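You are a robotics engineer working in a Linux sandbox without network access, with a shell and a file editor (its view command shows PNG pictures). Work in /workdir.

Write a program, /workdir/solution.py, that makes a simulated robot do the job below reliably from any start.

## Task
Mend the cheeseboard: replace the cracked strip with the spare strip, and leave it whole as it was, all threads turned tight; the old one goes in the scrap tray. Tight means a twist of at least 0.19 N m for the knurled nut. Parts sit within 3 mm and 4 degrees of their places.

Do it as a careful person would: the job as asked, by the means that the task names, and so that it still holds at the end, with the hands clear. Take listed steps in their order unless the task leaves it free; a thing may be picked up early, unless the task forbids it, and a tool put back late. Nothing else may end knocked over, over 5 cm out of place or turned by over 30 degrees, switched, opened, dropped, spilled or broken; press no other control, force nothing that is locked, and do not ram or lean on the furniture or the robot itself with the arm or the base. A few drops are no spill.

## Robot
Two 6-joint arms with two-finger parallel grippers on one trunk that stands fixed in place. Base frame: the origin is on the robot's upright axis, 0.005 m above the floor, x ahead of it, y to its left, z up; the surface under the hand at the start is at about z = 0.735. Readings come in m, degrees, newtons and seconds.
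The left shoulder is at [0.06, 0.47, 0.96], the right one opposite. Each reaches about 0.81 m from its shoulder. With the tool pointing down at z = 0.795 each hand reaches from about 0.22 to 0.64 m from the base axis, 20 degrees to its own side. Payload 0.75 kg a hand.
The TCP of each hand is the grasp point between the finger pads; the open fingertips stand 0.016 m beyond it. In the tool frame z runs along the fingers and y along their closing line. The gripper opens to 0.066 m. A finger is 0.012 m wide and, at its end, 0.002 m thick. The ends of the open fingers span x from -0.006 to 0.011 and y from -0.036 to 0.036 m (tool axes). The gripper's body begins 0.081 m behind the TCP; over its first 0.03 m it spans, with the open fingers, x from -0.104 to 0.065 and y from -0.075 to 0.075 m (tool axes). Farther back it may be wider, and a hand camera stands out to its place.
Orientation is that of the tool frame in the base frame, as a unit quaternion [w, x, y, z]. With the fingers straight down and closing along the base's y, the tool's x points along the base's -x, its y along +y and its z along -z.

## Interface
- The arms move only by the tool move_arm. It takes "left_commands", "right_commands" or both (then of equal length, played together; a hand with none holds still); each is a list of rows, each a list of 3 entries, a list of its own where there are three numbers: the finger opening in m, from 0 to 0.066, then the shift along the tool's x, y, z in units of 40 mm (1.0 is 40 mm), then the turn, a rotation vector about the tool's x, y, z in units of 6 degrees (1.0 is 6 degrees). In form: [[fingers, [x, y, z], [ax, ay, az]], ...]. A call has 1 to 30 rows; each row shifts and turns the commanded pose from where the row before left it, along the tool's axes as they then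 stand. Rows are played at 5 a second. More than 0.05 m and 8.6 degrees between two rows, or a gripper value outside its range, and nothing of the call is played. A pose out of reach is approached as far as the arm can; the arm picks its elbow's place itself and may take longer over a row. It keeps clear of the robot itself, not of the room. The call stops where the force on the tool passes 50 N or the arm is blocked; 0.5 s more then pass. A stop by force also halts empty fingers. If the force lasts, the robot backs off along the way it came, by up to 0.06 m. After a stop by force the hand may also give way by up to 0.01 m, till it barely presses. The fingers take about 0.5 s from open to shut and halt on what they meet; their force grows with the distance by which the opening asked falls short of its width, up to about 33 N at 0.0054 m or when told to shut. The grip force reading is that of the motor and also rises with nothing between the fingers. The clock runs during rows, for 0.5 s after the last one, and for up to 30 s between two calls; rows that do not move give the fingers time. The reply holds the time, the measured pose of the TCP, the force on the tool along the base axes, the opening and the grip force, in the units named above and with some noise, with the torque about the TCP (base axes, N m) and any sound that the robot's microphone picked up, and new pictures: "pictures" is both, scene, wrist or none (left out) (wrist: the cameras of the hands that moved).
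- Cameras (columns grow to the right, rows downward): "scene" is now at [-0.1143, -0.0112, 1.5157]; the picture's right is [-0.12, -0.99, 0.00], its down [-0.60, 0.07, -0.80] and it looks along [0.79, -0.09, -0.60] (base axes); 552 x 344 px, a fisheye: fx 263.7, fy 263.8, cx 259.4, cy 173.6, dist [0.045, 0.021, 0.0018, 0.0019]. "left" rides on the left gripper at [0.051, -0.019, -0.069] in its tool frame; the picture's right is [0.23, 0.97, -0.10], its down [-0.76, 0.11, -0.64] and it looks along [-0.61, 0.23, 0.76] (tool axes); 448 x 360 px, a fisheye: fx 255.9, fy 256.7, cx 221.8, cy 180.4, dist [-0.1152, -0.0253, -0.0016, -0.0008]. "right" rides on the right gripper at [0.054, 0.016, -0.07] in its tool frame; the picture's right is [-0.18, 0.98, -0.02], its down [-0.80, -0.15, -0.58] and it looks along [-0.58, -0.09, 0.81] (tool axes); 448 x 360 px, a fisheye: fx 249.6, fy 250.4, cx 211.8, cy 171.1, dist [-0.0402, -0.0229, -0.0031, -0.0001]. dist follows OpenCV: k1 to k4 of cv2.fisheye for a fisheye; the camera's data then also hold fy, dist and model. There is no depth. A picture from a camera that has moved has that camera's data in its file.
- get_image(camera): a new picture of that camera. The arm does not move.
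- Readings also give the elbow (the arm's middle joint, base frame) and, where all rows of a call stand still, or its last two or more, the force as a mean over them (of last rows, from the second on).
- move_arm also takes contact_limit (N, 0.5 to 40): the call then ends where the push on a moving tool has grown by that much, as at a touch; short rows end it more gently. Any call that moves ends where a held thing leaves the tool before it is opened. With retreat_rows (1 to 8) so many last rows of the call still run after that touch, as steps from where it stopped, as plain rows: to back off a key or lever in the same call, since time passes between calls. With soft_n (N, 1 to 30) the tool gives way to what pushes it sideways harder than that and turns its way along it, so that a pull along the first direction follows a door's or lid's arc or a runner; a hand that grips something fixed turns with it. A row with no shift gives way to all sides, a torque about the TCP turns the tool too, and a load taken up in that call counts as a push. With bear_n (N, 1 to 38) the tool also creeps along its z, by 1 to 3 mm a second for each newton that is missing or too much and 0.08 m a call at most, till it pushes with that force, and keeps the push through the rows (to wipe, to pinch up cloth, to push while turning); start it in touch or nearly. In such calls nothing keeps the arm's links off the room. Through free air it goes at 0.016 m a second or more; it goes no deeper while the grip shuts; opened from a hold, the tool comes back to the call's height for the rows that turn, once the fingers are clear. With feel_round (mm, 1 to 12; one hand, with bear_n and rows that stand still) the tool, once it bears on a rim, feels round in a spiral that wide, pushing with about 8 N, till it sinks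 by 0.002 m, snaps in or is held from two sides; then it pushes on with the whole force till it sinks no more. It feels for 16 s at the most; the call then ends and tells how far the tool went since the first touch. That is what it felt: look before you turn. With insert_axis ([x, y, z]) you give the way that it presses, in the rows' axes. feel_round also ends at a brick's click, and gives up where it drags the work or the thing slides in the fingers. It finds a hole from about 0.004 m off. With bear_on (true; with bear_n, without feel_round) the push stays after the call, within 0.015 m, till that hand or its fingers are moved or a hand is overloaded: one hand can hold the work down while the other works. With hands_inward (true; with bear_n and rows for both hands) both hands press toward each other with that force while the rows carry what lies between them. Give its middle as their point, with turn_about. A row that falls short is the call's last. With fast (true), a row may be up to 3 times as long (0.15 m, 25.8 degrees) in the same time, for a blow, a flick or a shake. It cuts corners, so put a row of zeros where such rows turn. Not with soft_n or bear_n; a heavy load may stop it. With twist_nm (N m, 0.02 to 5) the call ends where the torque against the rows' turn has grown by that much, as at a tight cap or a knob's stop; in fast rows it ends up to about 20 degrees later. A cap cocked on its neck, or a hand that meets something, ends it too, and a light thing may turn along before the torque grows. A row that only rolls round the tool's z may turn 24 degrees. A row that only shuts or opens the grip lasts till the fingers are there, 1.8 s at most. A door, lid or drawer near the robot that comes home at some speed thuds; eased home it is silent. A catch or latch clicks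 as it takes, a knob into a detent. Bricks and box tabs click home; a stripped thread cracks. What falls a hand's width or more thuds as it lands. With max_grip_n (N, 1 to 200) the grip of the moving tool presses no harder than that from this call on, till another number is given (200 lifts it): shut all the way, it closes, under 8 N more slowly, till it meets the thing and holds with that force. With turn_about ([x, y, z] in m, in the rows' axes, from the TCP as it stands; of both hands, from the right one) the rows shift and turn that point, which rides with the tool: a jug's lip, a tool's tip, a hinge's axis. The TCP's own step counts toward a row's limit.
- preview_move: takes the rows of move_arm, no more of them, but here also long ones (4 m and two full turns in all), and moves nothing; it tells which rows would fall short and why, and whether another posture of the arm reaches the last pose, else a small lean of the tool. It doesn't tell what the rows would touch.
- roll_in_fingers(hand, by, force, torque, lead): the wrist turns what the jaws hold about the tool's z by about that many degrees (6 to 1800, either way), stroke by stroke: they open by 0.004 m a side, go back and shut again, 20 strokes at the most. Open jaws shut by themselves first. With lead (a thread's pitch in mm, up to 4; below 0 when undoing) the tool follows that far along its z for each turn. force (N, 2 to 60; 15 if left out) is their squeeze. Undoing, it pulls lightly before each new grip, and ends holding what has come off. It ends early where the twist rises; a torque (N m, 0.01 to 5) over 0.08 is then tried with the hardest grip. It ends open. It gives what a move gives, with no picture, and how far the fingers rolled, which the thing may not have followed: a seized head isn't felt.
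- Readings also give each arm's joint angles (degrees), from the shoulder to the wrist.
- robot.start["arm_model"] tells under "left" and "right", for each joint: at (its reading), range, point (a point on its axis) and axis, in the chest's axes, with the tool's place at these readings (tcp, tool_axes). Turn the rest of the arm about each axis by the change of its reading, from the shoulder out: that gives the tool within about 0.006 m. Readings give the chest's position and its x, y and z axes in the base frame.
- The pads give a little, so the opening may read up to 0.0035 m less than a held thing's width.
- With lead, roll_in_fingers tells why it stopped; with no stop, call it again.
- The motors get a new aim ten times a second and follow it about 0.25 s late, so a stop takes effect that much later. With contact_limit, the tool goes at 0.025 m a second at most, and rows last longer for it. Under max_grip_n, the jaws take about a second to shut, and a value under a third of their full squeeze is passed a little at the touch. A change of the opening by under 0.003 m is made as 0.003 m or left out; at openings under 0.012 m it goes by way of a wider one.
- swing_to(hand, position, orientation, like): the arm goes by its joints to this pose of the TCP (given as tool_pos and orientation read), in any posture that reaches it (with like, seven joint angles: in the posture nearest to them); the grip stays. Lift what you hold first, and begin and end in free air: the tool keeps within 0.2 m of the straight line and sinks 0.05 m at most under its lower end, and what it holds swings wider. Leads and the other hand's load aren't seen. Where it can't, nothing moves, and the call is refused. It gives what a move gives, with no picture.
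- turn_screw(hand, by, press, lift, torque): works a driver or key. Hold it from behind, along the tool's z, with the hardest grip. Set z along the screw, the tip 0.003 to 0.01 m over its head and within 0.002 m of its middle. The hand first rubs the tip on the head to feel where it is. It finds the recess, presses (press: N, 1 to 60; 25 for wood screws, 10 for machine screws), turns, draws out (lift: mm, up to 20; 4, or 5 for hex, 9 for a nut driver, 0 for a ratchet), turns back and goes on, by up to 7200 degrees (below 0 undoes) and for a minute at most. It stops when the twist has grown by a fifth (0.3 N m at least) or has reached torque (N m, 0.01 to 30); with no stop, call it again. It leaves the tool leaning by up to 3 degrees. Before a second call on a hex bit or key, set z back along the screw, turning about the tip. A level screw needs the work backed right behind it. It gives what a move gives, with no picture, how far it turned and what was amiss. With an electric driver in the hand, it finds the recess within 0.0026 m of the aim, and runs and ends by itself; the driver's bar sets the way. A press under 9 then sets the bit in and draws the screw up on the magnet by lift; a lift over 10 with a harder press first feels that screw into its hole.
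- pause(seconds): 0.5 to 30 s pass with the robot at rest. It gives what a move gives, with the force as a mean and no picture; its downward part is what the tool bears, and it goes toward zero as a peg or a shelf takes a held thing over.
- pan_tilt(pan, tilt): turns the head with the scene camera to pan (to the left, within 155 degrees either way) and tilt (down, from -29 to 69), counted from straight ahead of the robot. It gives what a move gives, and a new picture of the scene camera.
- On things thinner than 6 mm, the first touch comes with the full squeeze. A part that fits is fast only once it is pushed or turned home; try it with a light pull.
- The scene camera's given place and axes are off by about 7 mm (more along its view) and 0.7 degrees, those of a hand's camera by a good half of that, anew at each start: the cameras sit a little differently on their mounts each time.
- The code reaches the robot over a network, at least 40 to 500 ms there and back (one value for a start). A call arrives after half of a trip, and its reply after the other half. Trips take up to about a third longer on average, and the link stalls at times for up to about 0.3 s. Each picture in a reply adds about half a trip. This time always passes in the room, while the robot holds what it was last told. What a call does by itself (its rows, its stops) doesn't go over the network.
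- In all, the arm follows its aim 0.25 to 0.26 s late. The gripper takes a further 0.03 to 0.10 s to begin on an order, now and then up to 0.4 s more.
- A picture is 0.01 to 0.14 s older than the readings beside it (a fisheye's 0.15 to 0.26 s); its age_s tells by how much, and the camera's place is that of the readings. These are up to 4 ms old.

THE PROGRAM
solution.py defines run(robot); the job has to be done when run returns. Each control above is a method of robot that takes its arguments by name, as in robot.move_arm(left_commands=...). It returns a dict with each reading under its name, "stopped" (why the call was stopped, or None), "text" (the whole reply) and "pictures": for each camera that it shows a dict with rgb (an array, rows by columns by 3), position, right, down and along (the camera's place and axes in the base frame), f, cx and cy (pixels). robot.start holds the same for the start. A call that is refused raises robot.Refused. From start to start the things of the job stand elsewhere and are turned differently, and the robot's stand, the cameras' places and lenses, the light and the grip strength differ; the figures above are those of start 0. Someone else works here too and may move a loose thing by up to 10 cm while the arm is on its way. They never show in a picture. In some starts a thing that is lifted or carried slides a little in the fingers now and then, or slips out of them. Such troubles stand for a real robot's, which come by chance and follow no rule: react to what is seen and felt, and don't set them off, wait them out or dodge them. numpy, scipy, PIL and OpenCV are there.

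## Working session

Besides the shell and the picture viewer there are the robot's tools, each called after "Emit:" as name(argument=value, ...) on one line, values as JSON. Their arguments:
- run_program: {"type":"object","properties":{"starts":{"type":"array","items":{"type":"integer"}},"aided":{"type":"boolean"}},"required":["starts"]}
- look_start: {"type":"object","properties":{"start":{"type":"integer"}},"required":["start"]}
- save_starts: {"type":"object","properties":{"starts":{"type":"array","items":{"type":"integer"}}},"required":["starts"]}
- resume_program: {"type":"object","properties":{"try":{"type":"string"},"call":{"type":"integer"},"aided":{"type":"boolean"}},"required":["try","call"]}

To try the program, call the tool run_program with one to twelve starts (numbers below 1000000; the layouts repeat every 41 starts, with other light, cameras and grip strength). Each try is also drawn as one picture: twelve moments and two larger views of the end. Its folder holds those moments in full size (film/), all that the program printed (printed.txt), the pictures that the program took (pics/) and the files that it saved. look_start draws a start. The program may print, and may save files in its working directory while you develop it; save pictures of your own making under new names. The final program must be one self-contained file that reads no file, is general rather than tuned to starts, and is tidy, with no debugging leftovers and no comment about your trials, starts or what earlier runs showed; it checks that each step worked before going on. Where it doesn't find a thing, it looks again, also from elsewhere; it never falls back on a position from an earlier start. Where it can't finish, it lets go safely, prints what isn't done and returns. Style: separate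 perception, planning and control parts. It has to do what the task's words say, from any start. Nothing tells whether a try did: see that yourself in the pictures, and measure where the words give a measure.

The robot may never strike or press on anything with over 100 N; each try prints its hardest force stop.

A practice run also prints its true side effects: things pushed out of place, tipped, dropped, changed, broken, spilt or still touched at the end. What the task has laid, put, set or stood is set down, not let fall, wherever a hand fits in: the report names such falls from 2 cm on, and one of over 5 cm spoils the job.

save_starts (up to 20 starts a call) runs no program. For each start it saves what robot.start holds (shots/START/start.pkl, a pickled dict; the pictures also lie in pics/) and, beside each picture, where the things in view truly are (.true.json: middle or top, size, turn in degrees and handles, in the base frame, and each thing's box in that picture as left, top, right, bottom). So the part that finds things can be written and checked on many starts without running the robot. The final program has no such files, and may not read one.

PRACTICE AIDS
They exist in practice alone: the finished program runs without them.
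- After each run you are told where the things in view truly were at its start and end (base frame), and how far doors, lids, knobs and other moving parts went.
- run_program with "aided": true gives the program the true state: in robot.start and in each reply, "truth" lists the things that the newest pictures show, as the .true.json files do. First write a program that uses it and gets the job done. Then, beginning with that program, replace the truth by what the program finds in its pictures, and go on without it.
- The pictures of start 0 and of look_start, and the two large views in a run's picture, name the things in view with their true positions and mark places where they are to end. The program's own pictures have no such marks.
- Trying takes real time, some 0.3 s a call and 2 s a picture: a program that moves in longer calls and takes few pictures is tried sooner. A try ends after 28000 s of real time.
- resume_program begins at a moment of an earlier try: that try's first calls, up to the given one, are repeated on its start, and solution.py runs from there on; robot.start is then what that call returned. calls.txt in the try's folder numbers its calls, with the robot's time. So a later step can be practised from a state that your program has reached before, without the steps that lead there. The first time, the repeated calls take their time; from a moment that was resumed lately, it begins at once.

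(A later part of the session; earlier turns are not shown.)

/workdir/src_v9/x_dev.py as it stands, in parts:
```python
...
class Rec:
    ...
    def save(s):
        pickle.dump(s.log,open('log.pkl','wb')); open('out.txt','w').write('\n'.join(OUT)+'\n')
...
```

Emit:
run_program(starts=[243,248,249,251,252,253,255,256,257,258,259], aided=false)

```text
start 243: the program ran to its end; ended at 1781 s after 886 calls; force stops 0; side effects: none; picture: runs/054_start243/film.png
truly, at the start (base frame, m): rod strip middle [0.422, 0.095, 0.846], turned -87.0 degrees; padauk board strip middle [0.422, 0.095, 0.785], turned -87.0 degrees; maple board strip middle [0.422, 0.095, 0.806], turned -87.0 degrees; spare strip middle [0.47, 0.393, 0.762], turned -87.0 degrees; maple board strip middle [0.422, 0.095, 0.874], turned -87.0 degrees; handle strip middle [0.422, 0.095, 0.911], turned -87.0 degrees; knurled nut middle [0.418, 0.173, 0.941], turned -87.0 degrees; knurled nut middle [0.426, 0.017, 0.941], turned -87.0 degrees; cracked strip middle [0.422, 0.095, 0.84], turned -87.0 degrees; scrap tray top [0.404, -0.22, 0.736], turned -93.0 degrees; scrap tray middle [0.404, -0.22, 0.753], turned -93.0 degrees; board cradle middle [0.422, 0.095, 0.75], turned -87.0 degrees; repair parts board middle [0.377, 0.388, 0.74], turned -87.0 degrees; leaflet middle [0.659, 0.123, 0.865], turned -86.0 degrees
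truly, at the end (base frame, m): rod strip middle [0.422, 0.095, 0.846], turned -87.0 degrees; padauk board strip middle [0.422, 0.095, 0.785], turned -87.0 degrees; maple board strip middle [0.422, 0.095, 0.806], turned -87.0 degrees; spare strip middle [0.422, 0.095, 0.84], turned -87.0 degrees; maple board strip middle [0.422, 0.095, 0.874], turned -87.0 degrees; handle strip middle [0.421, 0.095, 0.911], turned -87.0 degrees; knurled nut middle [0.418, 0.173, 0.941], turned 61.0 degrees; knurled nut middle [0.426, 0.018, 0.941], turned 108.0 degrees; cracked strip middle [0.406, -0.217, 0.757], turned -93.0 degrees; scrap tray top [0.404, -0.22, 0.736], turned -93.0 degrees; scrap tray middle [0.404, -0.22, 0.753], turned -93.0 degrees; repair parts board middle [0.377, 0.388, 0.74], turned -87.0 degrees; board cradle middle [0.422, 0.095, 0.75], turned -87.0 degrees
Trying again, as the cracked slipped out.
The near nut is tight, at 0.40 N m.
The far nut is tight, at 0.35 N m.
The board is mended and the cracked strip is in the tray.

start 248: the program ran to its end; ended at 1218 s after 630 calls; force stops 0; side effects: none; picture: runs/054_start248/film.png
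truly, at the start (base frame, m): rod strip middle [0.419, 0.138, 0.859], turned -93.0 degrees; padauk board strip middle [0.419, 0.138, 0.799], turned -93.0 degrees; maple board strip middle [0.419, 0.138, 0.82], turned -93.0 degrees; spare strip middle [0.5, 0.429, 0.776], turned -93.0 degrees; maple board strip middle [0.419, 0.138, 0.888], turned -93.0 degrees; handle strip middle [0.419, 0.138, 0.924], turned -93.0 degrees; knurled nut middle [0.423, 0.216, 0.955], turned -93.0 degrees; knurled nut middle [0.414, 0.061, 0.955], turned -93.0 degrees; cracked strip middle [0.419, 0.138, 0.854], turned -93.0 degrees; scrap tray top [0.388, -0.221, 0.75], turned -97.0 degrees; scrap tray middle [0.388, -0.221, 0.767], turned -97.0 degrees; board cradle middle [0.419, 0.138, 0.764], turned -93.0 degrees
truly, at the end (base frame, m): rod strip middle [0.419, 0.138, 0.859], turned -94.0 degrees; padauk board strip middle [0.419, 0.138, 0.799], turned -94.0 degrees; maple board strip middle [0.418, 0.138, 0.82], turned -94.0 degrees; spare strip middle [0.419, 0.139, 0.854], turned -94.0 degrees; maple board strip middle [0.419, 0.138, 0.888], turned -94.0 degrees; handle strip middle [0.418, 0.138, 0.924], turned -94.0 degrees; knurled nut middle [0.424, 0.216, 0.955], turned -6.0 degrees; knurled nut middle [0.414, 0.061, 0.955], turned -5.0 degrees; cracked strip middle [0.39, -0.219, 0.771], turned -97.0 degrees; scrap tray top [0.389, -0.221, 0.75], turned -97.0 degrees; scrap tray middle [0.389, -0.221, 0.767], turned -97.0 degrees; repair parts board middle [0.407, 0.434, 0.754], turned -93.0 degrees; board cradle middle [0.419, 0.138, 0.764], turned -93.0 degrees
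The near nut is tight, at 0.41 N m.
The far nut is tight, at 0.41 N m.
The board is mended and the cracked strip is in the tray.

start 249: the program ran to its end; ended at 1391 s after 693 calls; force stops 0; side effects: none; picture: runs/054_start249/film.png
truly, at the start (base frame, m): rod strip middle [0.394, 0.131, 0.858], turned -93.0 degrees; padauk board strip middle [0.394, 0.131, 0.796], turned -93.0 degrees; maple board strip middle [0.394, 0.131, 0.817], turned -93.0 degrees; spare strip middle [0.473, 0.423, 0.773], turned -93.0 degrees; maple board strip middle [0.394, 0.131, 0.888], turned -93.0 degrees; handle strip middle [0.394, 0.131, 0.925], turned -93.0 degrees; knurled nut middle [0.397, 0.211, 0.957], turned -93.0 degrees; knurled nut middle [0.39, 0.051, 0.957], turned -93.0 degrees; cracked strip middle [0.394, 0.131, 0.853], turned -93.0 degrees; scrap tray top [0.344, -0.181, 0.746], turned -99.0 degrees; board cradle middle [0.394, 0.131, 0.76], turned -93.0 degrees; scrap tray middle [0.344, -0.181, 0.763], turned -99.0 degrees; repair parts board middle [0.377, 0.427, 0.75], turned -93.0 degrees; leaflet middle [0.652, 0.167, 0.874], turned -96.0 degrees
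truly, at the end (base frame, m): rod strip middle [0.394, 0.131, 0.858], turned -93.0 degrees; padauk board strip middle [0.393, 0.131, 0.796], turned -93.0 degrees; maple board strip middle [0.393, 0.131, 0.817], turned -93.0 degrees; spare strip middle [0.393, 0.131, 0.853], turned -93.0 degrees; maple board strip middle [0.393, 0.131, 0.888], turned -93.0 degrees; handle strip middle [0.393, 0.131, 0.925], turned -93.0 degrees; knurled nut middle [0.397, 0.211, 0.957], turned 44.0 degrees; knurled nut middle [0.39, 0.051, 0.957], turned 99.0 degrees; cracked strip middle [0.343, -0.183, 0.767], turned -98.0 degrees; scrap tray top [0.344, -0.181, 0.746], turned -99.0 degrees; scrap tray middle [0.344, -0.181, 0.763], turned -99.0 degrees; repair parts board middle [0.376, 0.427, 0.75], turned -93.0 degrees; board cradle middle [0.394, 0.131, 0.76], turned -93.0 degrees
Trying again, as the cracked slipped out.
The near nut is tight, at 0.53 N m.
The far nut is tight, at 0.40 N m.
The board is mended and the cracked strip is in the tray.

start 251: the program ran to its end; ended at 1476 s after 774 calls; force stops 0; side effects: none; picture: runs/054_start251/film.png
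truly, at the start (base frame, m): rod strip middle [0.422, 0.109, 0.845], turned -94.0 degrees; padauk board strip middle [0.422, 0.109, 0.786], turned -94.0 degrees; maple board strip middle [0.422, 0.109, 0.806], turned -94.0 degrees; spare strip middle [0.503, 0.399, 0.764], turned -94.0 degrees; maple board strip middle [0.422, 0.109, 0.873], turned -94.0 degrees; handle strip middle [0.422, 0.109, 0.908], turned -94.0 degrees; knurled nut middle [0.427, 0.185, 0.938], turned -94.0 degrees; knurled nut middle [0.417, 0.033, 0.938], turned -94.0 degrees; cracked strip middle [0.422, 0.109, 0.84], turned -94.0 degrees; scrap tray top [0.426, -0.209, 0.738], turned -107.0 degrees; board cradle middle [0.422, 0.109, 0.752], turned -94.0 degrees; scrap tray middle [0.426, -0.209, 0.755], turned -107.0 degrees; repair parts board middle [0.412, 0.406, 0.742], turned -94.0 degrees
truly, at the end (base frame, m): rod strip middle [0.422, 0.11, 0.845], turned -94.0 degrees; padauk board strip middle [0.422, 0.11, 0.786], turned -94.0 degrees; maple board strip middle [0.422, 0.11, 0.806], turned -94.0 degrees; spare strip middle [0.422, 0.11, 0.84], turned -94.0 degrees; maple board strip middle [0.422, 0.11, 0.873], turned -94.0 degrees; handle strip middle [0.422, 0.11, 0.908], turned -94.0 degrees; knurled nut middle [0.427, 0.185, 0.938], turned -131.0 degrees; knurled nut middle [0.417, 0.034, 0.938], turned 85.0 degrees; cracked strip middle [0.428, -0.206, 0.759], turned -107.0 degrees; scrap tray top [0.426, -0.209, 0.738], turned -107.0 degrees; scrap tray middle [0.426, -0.209, 0.755], turned -107.0 degrees; repair parts board middle [0.412, 0.406, 0.742], turned -94.0 degrees; board cradle middle [0.422, 0.109, 0.752], turned -94.0 degrees
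Trying again, as the handle slipped out.
Trying again, as the handle slipped out.
Trying again, as the near nut is not seen in its place.
The near nut is tight, at 0.34 N m.
The far nut is tight, at 0.37 N m.
The board is mended and the cracked strip is in the tray.

start 252: the program ran to its end; ended at 1471 s after 696 calls; force stops 0; side effects: none; picture: runs/054_start252/film.png
truly, at the start (base frame, m): rod strip middle [0.411, 0.121, 0.846], turned -86.0 degrees; padauk board strip middle [0.411, 0.121, 0.788], turned -86.0 degrees; maple board strip middle [0.411, 0.121, 0.808], turned -86.0 degrees; spare strip middle [0.449, 0.42, 0.767], turned -86.0 degrees; maple board strip middle [0.411, 0.121, 0.874], turned -86.0 degrees; handle strip middle [0.411, 0.121, 0.908], turned -86.0 degrees; knurled nut middle [0.406, 0.195, 0.937], turned -86.0 degrees; knurled nut middle [0.416, 0.047, 0.937], turned -86.0 degrees; cracked strip middle [0.411, 0.121, 0.841], turned -86.0 degrees; scrap tray top [0.34, -0.19, 0.742], turned -86.0 degrees; repair parts board middle [0.361, 0.414, 0.745], turned -86.0 degrees; scrap tray middle [0.34, -0.19, 0.758], turned -86.0 degrees; board cradle middle [0.411, 0.121, 0.755], turned -86.0 degrees
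truly, at the end (base frame, m): rod strip middle [0.411, 0.122, 0.846], turned -86.0 degrees; padauk board strip middle [0.411, 0.122, 0.788], turned -86.0 degrees; maple board strip middle [0.411, 0.122, 0.808], turned -86.0 degrees; spare strip middle [0.41, 0.121, 0.841], turned -86.0 degrees; maple board strip middle [0.411, 0.122, 0.873], turned -86.0 degrees; handle strip middle [0.411, 0.122, 0.908], turned -86.0 degrees; knurled nut middle [0.406, 0.196, 0.937], turned -126.0 degrees; knurled nut middle [0.415, 0.047, 0.937], turned 154.0 degrees; cracked strip middle [0.339, -0.188, 0.762], turned -86.0 degrees; scrap tray top [0.34, -0.19, 0.742], turned -86.0 degrees; scrap tray middle [0.34, -0.19, 0.758], turned -86.0 degrees; repair parts board middle [0.36, 0.413, 0.745], turned -86.0 degrees; board cradle middle [0.411, 0.121, 0.755], turned -86.0 degrees
The near nut is tight, at 0.36 N m.
The far nut is tight, at 0.39 N m.
The board is mended and the cracked strip is in the tray.

start 253: the program ran to its end; ended at 1916 s after 813 calls; force stops 0; side effects: none; picture: runs/054_start253/film.png
truly, at the start (base frame, m): rod strip middle [0.445, 0.087, 0.85], turned -91.0 degrees; padauk board strip middle [0.445, 0.087, 0.792], turned -91.0 degrees; maple board strip middle [0.445, 0.087, 0.812], turned -91.0 degrees; spare strip middle [0.51, 0.381, 0.77], turned -91.0 degrees; maple board strip middle [0.445, 0.087, 0.878], turned -91.0 degrees; handle strip middle [0.445, 0.087, 0.913], turned -91.0 degrees; knurled nut middle [0.447, 0.162, 0.943], turned -91.0 degrees; knurled nut middle [0.444, 0.011, 0.943], turned -91.0 degrees; cracked strip middle [0.445, 0.087, 0.845], turned -91.0 degrees; scrap tray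 top [0.338, -0.243, 0.744], turned -91.0 degrees; scrap tray middle [0.338, -0.243, 0.761], turned -91.0 degrees; board cradle middle [0.445, 0.087, 0.758], turned -91.0 degrees; repair parts board middle [0.42, 0.382, 0.748], turned -91.0 degrees
truly, at the end (base frame, m): rod strip middle [0.445, 0.086, 0.85], turned -91.0 degrees; padauk board strip middle [0.445, 0.086, 0.792], turned -91.0 degrees; maple board strip middle [0.445, 0.086, 0.812], turned -91.0 degrees; spare strip middle [0.445, 0.086, 0.845], turned -91.0 degrees; maple board strip middle [0.445, 0.086, 0.878], turned -91.0 degrees; handle strip middle [0.445, 0.086, 0.913], turned -91.0 degrees; knurled nut middle [0.447, 0.162, 0.943], turned -111.0 degrees; knurled nut middle [0.444, 0.011, 0.943], turned -31.0 degrees; cracked strip middle [0.339, -0.241, 0.765], turned -91.0 degrees; scrap tray top [0.338, -0.243, 0.744], turned -91.0 degrees; scrap tray middle [0.338, -0.243, 0.761], turned -91.0 degrees; repair parts board middle [0.42, 0.382, 0.748], turned -91.0 degrees
The near nut is tight, at 0.43 N m.
The far nut is tight, at 0.31 N m.
The board is mended and the cracked strip is in the tray.

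start 255: the program ran to its end; ended at 1289 s after 687 calls; force stops 0; side effects: none; picture: runs/054_start255/film.png
truly, at the start (base frame, m): rod strip middle [0.372, 0.09, 0.854], turned -88.0 degrees; padauk board strip middle [0.372, 0.09, 0.795], turned -88.0 degrees; maple board strip middle [0.372, 0.09, 0.815], turned -88.0 degrees; spare strip middle [0.425, 0.387, 0.772], turned -88.0 degrees; maple board strip middle [0.372, 0.09, 0.882], turned -88.0 degrees; handle strip middle [0.372, 0.09, 0.918], turned -88.0 degrees; knurled nut middle [0.37, 0.166, 0.948], turned -88.0 degrees; knurled nut middle [0.375, 0.014, 0.948], turned -88.0 degrees; cracked strip middle [0.372, 0.09, 0.849], turned -88.0 degrees; scrap tray top [0.35, -0.23, 0.747], turned -89.0 degrees; board cradle middle [0.372, 0.09, 0.76], turned -88.0 degrees; scrap tray middle [0.35, -0.23, 0.763], turned -89.0 degrees; leaflet middle [0.582, 0.011, 0.876], turned -81.0 degrees; repair parts board middle [0.299, 0.395, 0.751], turned -81.0 degrees
truly, at the end (base frame, m): rod strip middle [0.372, 0.09, 0.854], turned -88.0 degrees; padauk board strip middle [0.372, 0.089, 0.795], turned -88.0 degrees; maple board strip middle [0.372, 0.089, 0.815], turned -88.0 degrees; spare strip middle [0.372, 0.089, 0.849], turned -88.0 degrees; maple board strip middle [0.372, 0.089, 0.882], turned -88.0 degrees; handle strip middle [0.372, 0.089, 0.918], turned -88.0 degrees; knurled nut middle [0.37, 0.166, 0.948], turned 137.0 degrees; knurled nut middle [0.374, 0.013, 0.948], turned -107.0 degrees; cracked strip middle [0.348, -0.228, 0.767], turned -90.0 degrees; scrap tray top [0.35, -0.23, 0.747], turned -89.0 degrees; scrap tray middle [0.35, -0.23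, 0.763], turned -89.0 degrees; repair parts board middle [0.3, 0.395, 0.751], turned -81.0 degrees; board cradle middle [0.372, 0.09, 0.76], turned -88.0 degrees
The near nut is tight, at 0.38 N m.
The far nut is tight, at 0.35 N m.
The board is mended and the cracked strip is in the tray.

start 256: the program ran to its end; ended at 1981 s after 817 calls; force stops 0; side effects: none; picture: runs/054_start256/film.png
truly, at the start (base frame, m): rod strip middle [0.391, 0.071, 0.859], turned -90.0 degrees; padauk board strip middle [0.391, 0.071, 0.797], turned -90.0 degrees; maple board strip middle [0.391, 0.071, 0.818], turned -90.0 degrees; spare strip middle [0.46, 0.366, 0.773], turned -90.0 degrees; maple board strip middle [0.391, 0.071, 0.889], turned -90.0 degrees; handle strip middle [0.391, 0.071, 0.926], turned -90.0 degrees; knurled nut middle [0.392, 0.152, 0.957], turned -90.0 degrees; knurled nut middle [0.39, -0.009, 0.958], turned -90.0 degrees; cracked strip middle [0.391, 0.071, 0.853], turned -90.0 degrees; scrap tray top [0.368, -0.273, 0.746], turned -94.0 degrees; board cradle middle [0.391, 0.071, 0.76], turned -90.0 degrees; repair parts board middle [0.363, 0.367, 0.75], turned -90.0 degrees; scrap tray middle [0.368, -0.273, 0.764], turned -94.0 degrees; leaflet middle [0.641, -0.031, 0.875], turned -99.0 degrees
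truly, at the end (base frame, m): rod strip middle [0.391, 0.072, 0.859], turned -91.0 degrees; padauk board strip middle [0.391, 0.072, 0.797], turned -91.0 degrees; maple board strip middle [0.391, 0.072, 0.818], turned -91.0 degrees; spare strip middle [0.391, 0.072, 0.853], turned -91.0 degrees; maple board strip middle [0.39, 0.072, 0.889], turned -91.0 degrees; handle strip middle [0.391, 0.072, 0.926], turned -91.0 degrees; knurled nut middle [0.392, 0.152, 0.957], turned 120.0 degrees; knurled nut middle [0.39, -0.008, 0.957], turned 110.0 degrees; cracked strip middle [0.371, -0.269, 0.768], turned -95.0 degrees; scrap tray top [0.368, -0.273, 0.746], turned -94.0 degrees; scrap tray middle [0.368, -0.273, 0.764], turned -94.0 degrees; repair parts board middle [0.364, 0.367, 0.75], turned -91.0 degrees; board cradle middle [0.391, 0.072, 0.76], turned -91.0 degrees
The near nut is tight, at 0.36 N m.
The far nut is tight, at 0.34 N m.
The board is mended and the cracked strip is in the tray.

start 257: the program ran to its end; ended at 1522 s after 751 calls; force stops 0; side effects: none; picture: runs/054_start257/film.png
truly, at the start (base frame, m): rod strip middle [0.427, 0.095, 0.862], turned -88.0 degrees; padauk board strip middle [0.427, 0.095, 0.801], turned -88.0 degrees; maple board strip middle [0.427, 0.095, 0.822], turned -88.0 degrees; spare strip middle [0.478, 0.392, 0.778], turned -88.0 degrees; maple board strip middle [0.427, 0.095, 0.89], turned -88.0 degrees; handle strip middle [0.427, 0.095, 0.927], turned -88.0 degrees; knurled nut middle [0.424, 0.173, 0.958], turned -88.0 degrees; knurled nut middle [0.43, 0.017, 0.958], turned -88.0 degrees; cracked strip middle [0.427, 0.095, 0.856], turned -88.0 degrees; scrap tray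 top [0.353, -0.213, 0.752], turned -90.0 degrees; board cradle middle [0.427, 0.095, 0.766], turned -88.0 degrees; scrap tray middle [0.353, -0.213, 0.769], turned -90.0 degrees; repair parts board middle [0.385, 0.388, 0.756], turned -88.0 degrees
truly, at the end (base frame, m): rod strip middle [0.427, 0.095, 0.862], turned -88.0 degrees; padauk board strip middle [0.427, 0.095, 0.801], turned -88.0 degrees; maple board strip middle [0.427, 0.095, 0.822], turned -88.0 degrees; spare strip middle [0.427, 0.095, 0.856], turned -88.0 degrees; maple board strip middle [0.427, 0.096, 0.89], turned -88.0 degrees; handle strip middle [0.427, 0.095, 0.927], turned -88.0 degrees; knurled nut middle [0.424, 0.173, 0.958], turned 34.0 degrees; knurled nut middle [0.43, 0.017, 0.958], turned 57.0 degrees; cracked strip middle [0.355, -0.209, 0.773], turned -91.0 degrees; scrap tray top [0.353, -0.213, 0.752], turned -90.0 degrees; scrap tray middle [0.353, -0.213, 0.769], turned -90.0 degrees; repair parts board middle [0.384, 0.389, 0.756], turned -88.0 degrees; board cradle middle [0.427, 0.095, 0.766], turned -88.0 degrees
The near nut is tight, at 0.40 N m.
The far nut is tight, at 0.48 N m.
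The board is mended and the cracked strip is in the tray.

start 258: the program ran to its end; ended at 1383 s after 718 calls; force stops 0; side effects: none; picture: runs/054_start258/film.png
truly, at the start (base frame, m): rod strip middle [0.408, 0.14, 0.833], turned -92.0 degrees; padauk board strip middle [0.408, 0.14, 0.778], turned -92.0 degrees; maple board strip middle [0.408, 0.14, 0.797], turned -92.0 degrees; spare strip middle [0.475, 0.433, 0.758], turned -92.0 degrees; maple board strip middle [0.408, 0.14, 0.86], turned -92.0 degrees; handle strip middle [0.408, 0.14, 0.893], turned -92.0 degrees; knurled nut middle [0.411, 0.211, 0.921], turned -92.0 degrees; knurled nut middle [0.405, 0.069, 0.921], turned -92.0 degrees; cracked strip middle [0.408, 0.14, 0.828], turned -92.0 degrees; scrap tray top [0.381, -0.162, 0.734], turned -61.0 degrees; repair parts board middle [0.39, 0.436, 0.737], turned -92.0 degrees; scrap tray middle [0.381, -0.162, 0.749], turned -61.0 degrees; board cradle middle [0.408, 0.14, 0.746], turned -92.0 degrees
truly, at the end (base frame, m): rod strip middle [0.408, 0.141, 0.833], turned -93.0 degrees; padauk board strip middle [0.408, 0.14, 0.778], turned -93.0 degrees; maple board strip middle [0.408, 0.14, 0.797], turned -93.0 degrees; spare strip middle [0.407, 0.141, 0.828], turned -93.0 degrees; maple board strip middle [0.408, 0.141, 0.86], turned -93.0 degrees; handle strip middle [0.407, 0.141, 0.893], turned -93.0 degrees; knurled nut middle [0.411, 0.211, 0.921], turned 153.0 degrees; knurled nut middle [0.405, 0.07, 0.921], turned -172.0 degrees; cracked strip middle [0.38, -0.161, 0.753], turned -61.0 degrees; scrap tray top [0.381, -0.162, 0.734], turned -61.0 degrees; scrap tray middle [0.381,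 -0.162, 0.749], turned -61.0 degrees; repair parts board middle [0.39, 0.436, 0.737], turned -92.0 degrees; board cradle middle [0.408, 0.14, 0.746], turned -92.0 degrees
Trying again, as the spare slipped out.
The near nut is tight, at 0.39 N m.
The far nut is tight, at 0.38 N m.
The board is mended and the cracked strip is in the tray.

start 259: the program ran to its end; ended at 1782 s after 954 calls; force stops 0; side effects: none; picture: runs/054_start259/film.png
truly, at the start (base frame, m): rod strip middle [0.452, 0.076, 0.854], turned -84.0 degrees; padauk board strip middle [0.452, 0.076, 0.792], turned -84.0 degrees; maple board strip middle [0.452, 0.076, 0.813], turned -84.0 degrees; spare strip middle [0.486, 0.376, 0.769], turned -84.0 degrees; maple board strip middle [0.452, 0.076, 0.884], turned -84.0 degrees; handle strip middle [0.452, 0.076, 0.922], turned -84.0 degrees; knurled nut middle [0.443, 0.156, 0.953], turned -84.0 degrees; knurled nut middle [0.461, -0.004, 0.953], turned -84.0 degrees; cracked strip middle [0.452, 0.076, 0.849], turned -84.0 degrees; scrap tray top [0.414, -0.232, 0.742], turned -94.0 degrees; scrap tray middle [0.414, -0.232, 0.759], turned -94.0 degrees; board cradle middle [0.452, 0.076, 0.756], turned -84.0 degrees; repair parts board middle [0.391, 0.366, 0.746], turned -84.0 degrees
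truly, at the end (base frame, m): rod strip middle [0.452, 0.076, 0.854], turned -84.0 degrees; padauk board strip middle [0.452, 0.076, 0.792], turned -84.0 degrees; maple board strip middle [0.452, 0.076, 0.813], turned -84.0 degrees; spare strip middle [0.452, 0.076, 0.849], turned -84.0 degrees; maple board strip middle [0.452, 0.076, 0.884], turned -84.0 degrees; handle strip middle [0.452, 0.076, 0.922], turned -84.0 degrees; knurled nut middle [0.443, 0.156, 0.953], turned -154.0 degrees; knurled nut middle [0.46, -0.004, 0.953], turned 145.0 degrees; cracked strip middle [0.412, -0.231, 0.763], turned -94.0 degrees; scrap tray top [0.414, -0.232, 0.742], turned -94.0 degrees; scrap tray middle [0.414, -0.232, 0.759], turned -94.0 degrees; repair parts board middle [0.391, 0.366, 0.746], turned -84.0 degrees
The near nut is tight, at 0.58 N m.
The far nut is tight, at 0.42 N m.
The board is mended and the cracked strip is in the tray.
```

```bash
cd /workdir; cmp solution.py v/final_e.py && cmp solution.py runs/054_start259/solution.py && echo "solution.py is the file just run"; grep -n -E "open\(|pickle|truth|imwrite|\.note\(|\.dbg\(" solution.py; python3 - <<'E'
from PIL import Image, ImageDraw
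S=[243,248,249,251,252,253,255,256,257,258,259]
out=Image.new('RGB',(1600,750))
for k,s in enumerate(S):
    im=Image.open(f'runs/054_start{s}/film.png').crop((960,400,1280,600)).resize((400,250),Image.LANCZOS)
    ImageDraw.Draw(im).text((360,232),str(s),fill='yellow'); out.paste(im,(400*(k%4),250*(k//4)))
out.save('v/ends.png')
E
```

```text
solution.py is the file just run
```

View /workdir/v/ends.png

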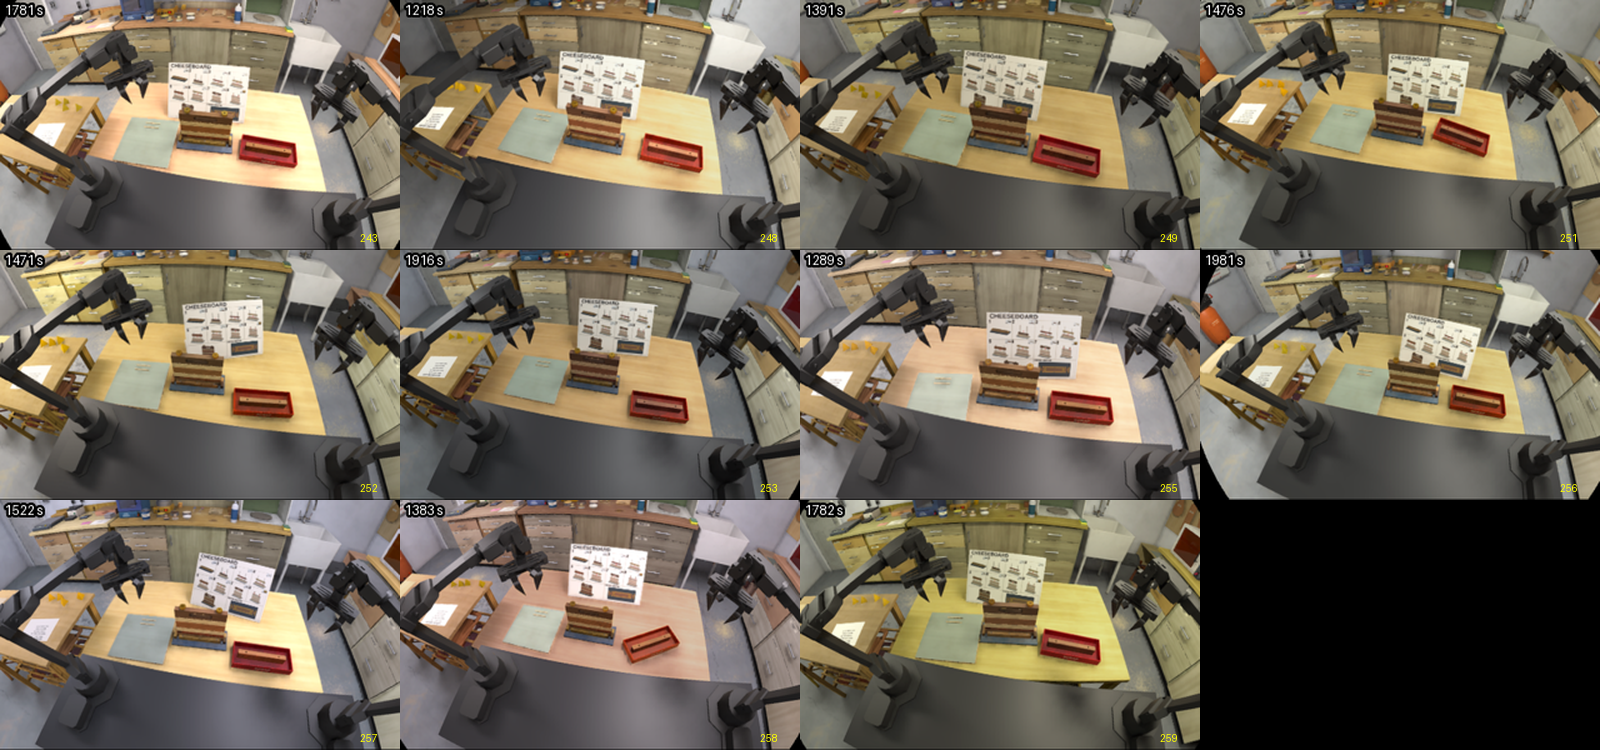

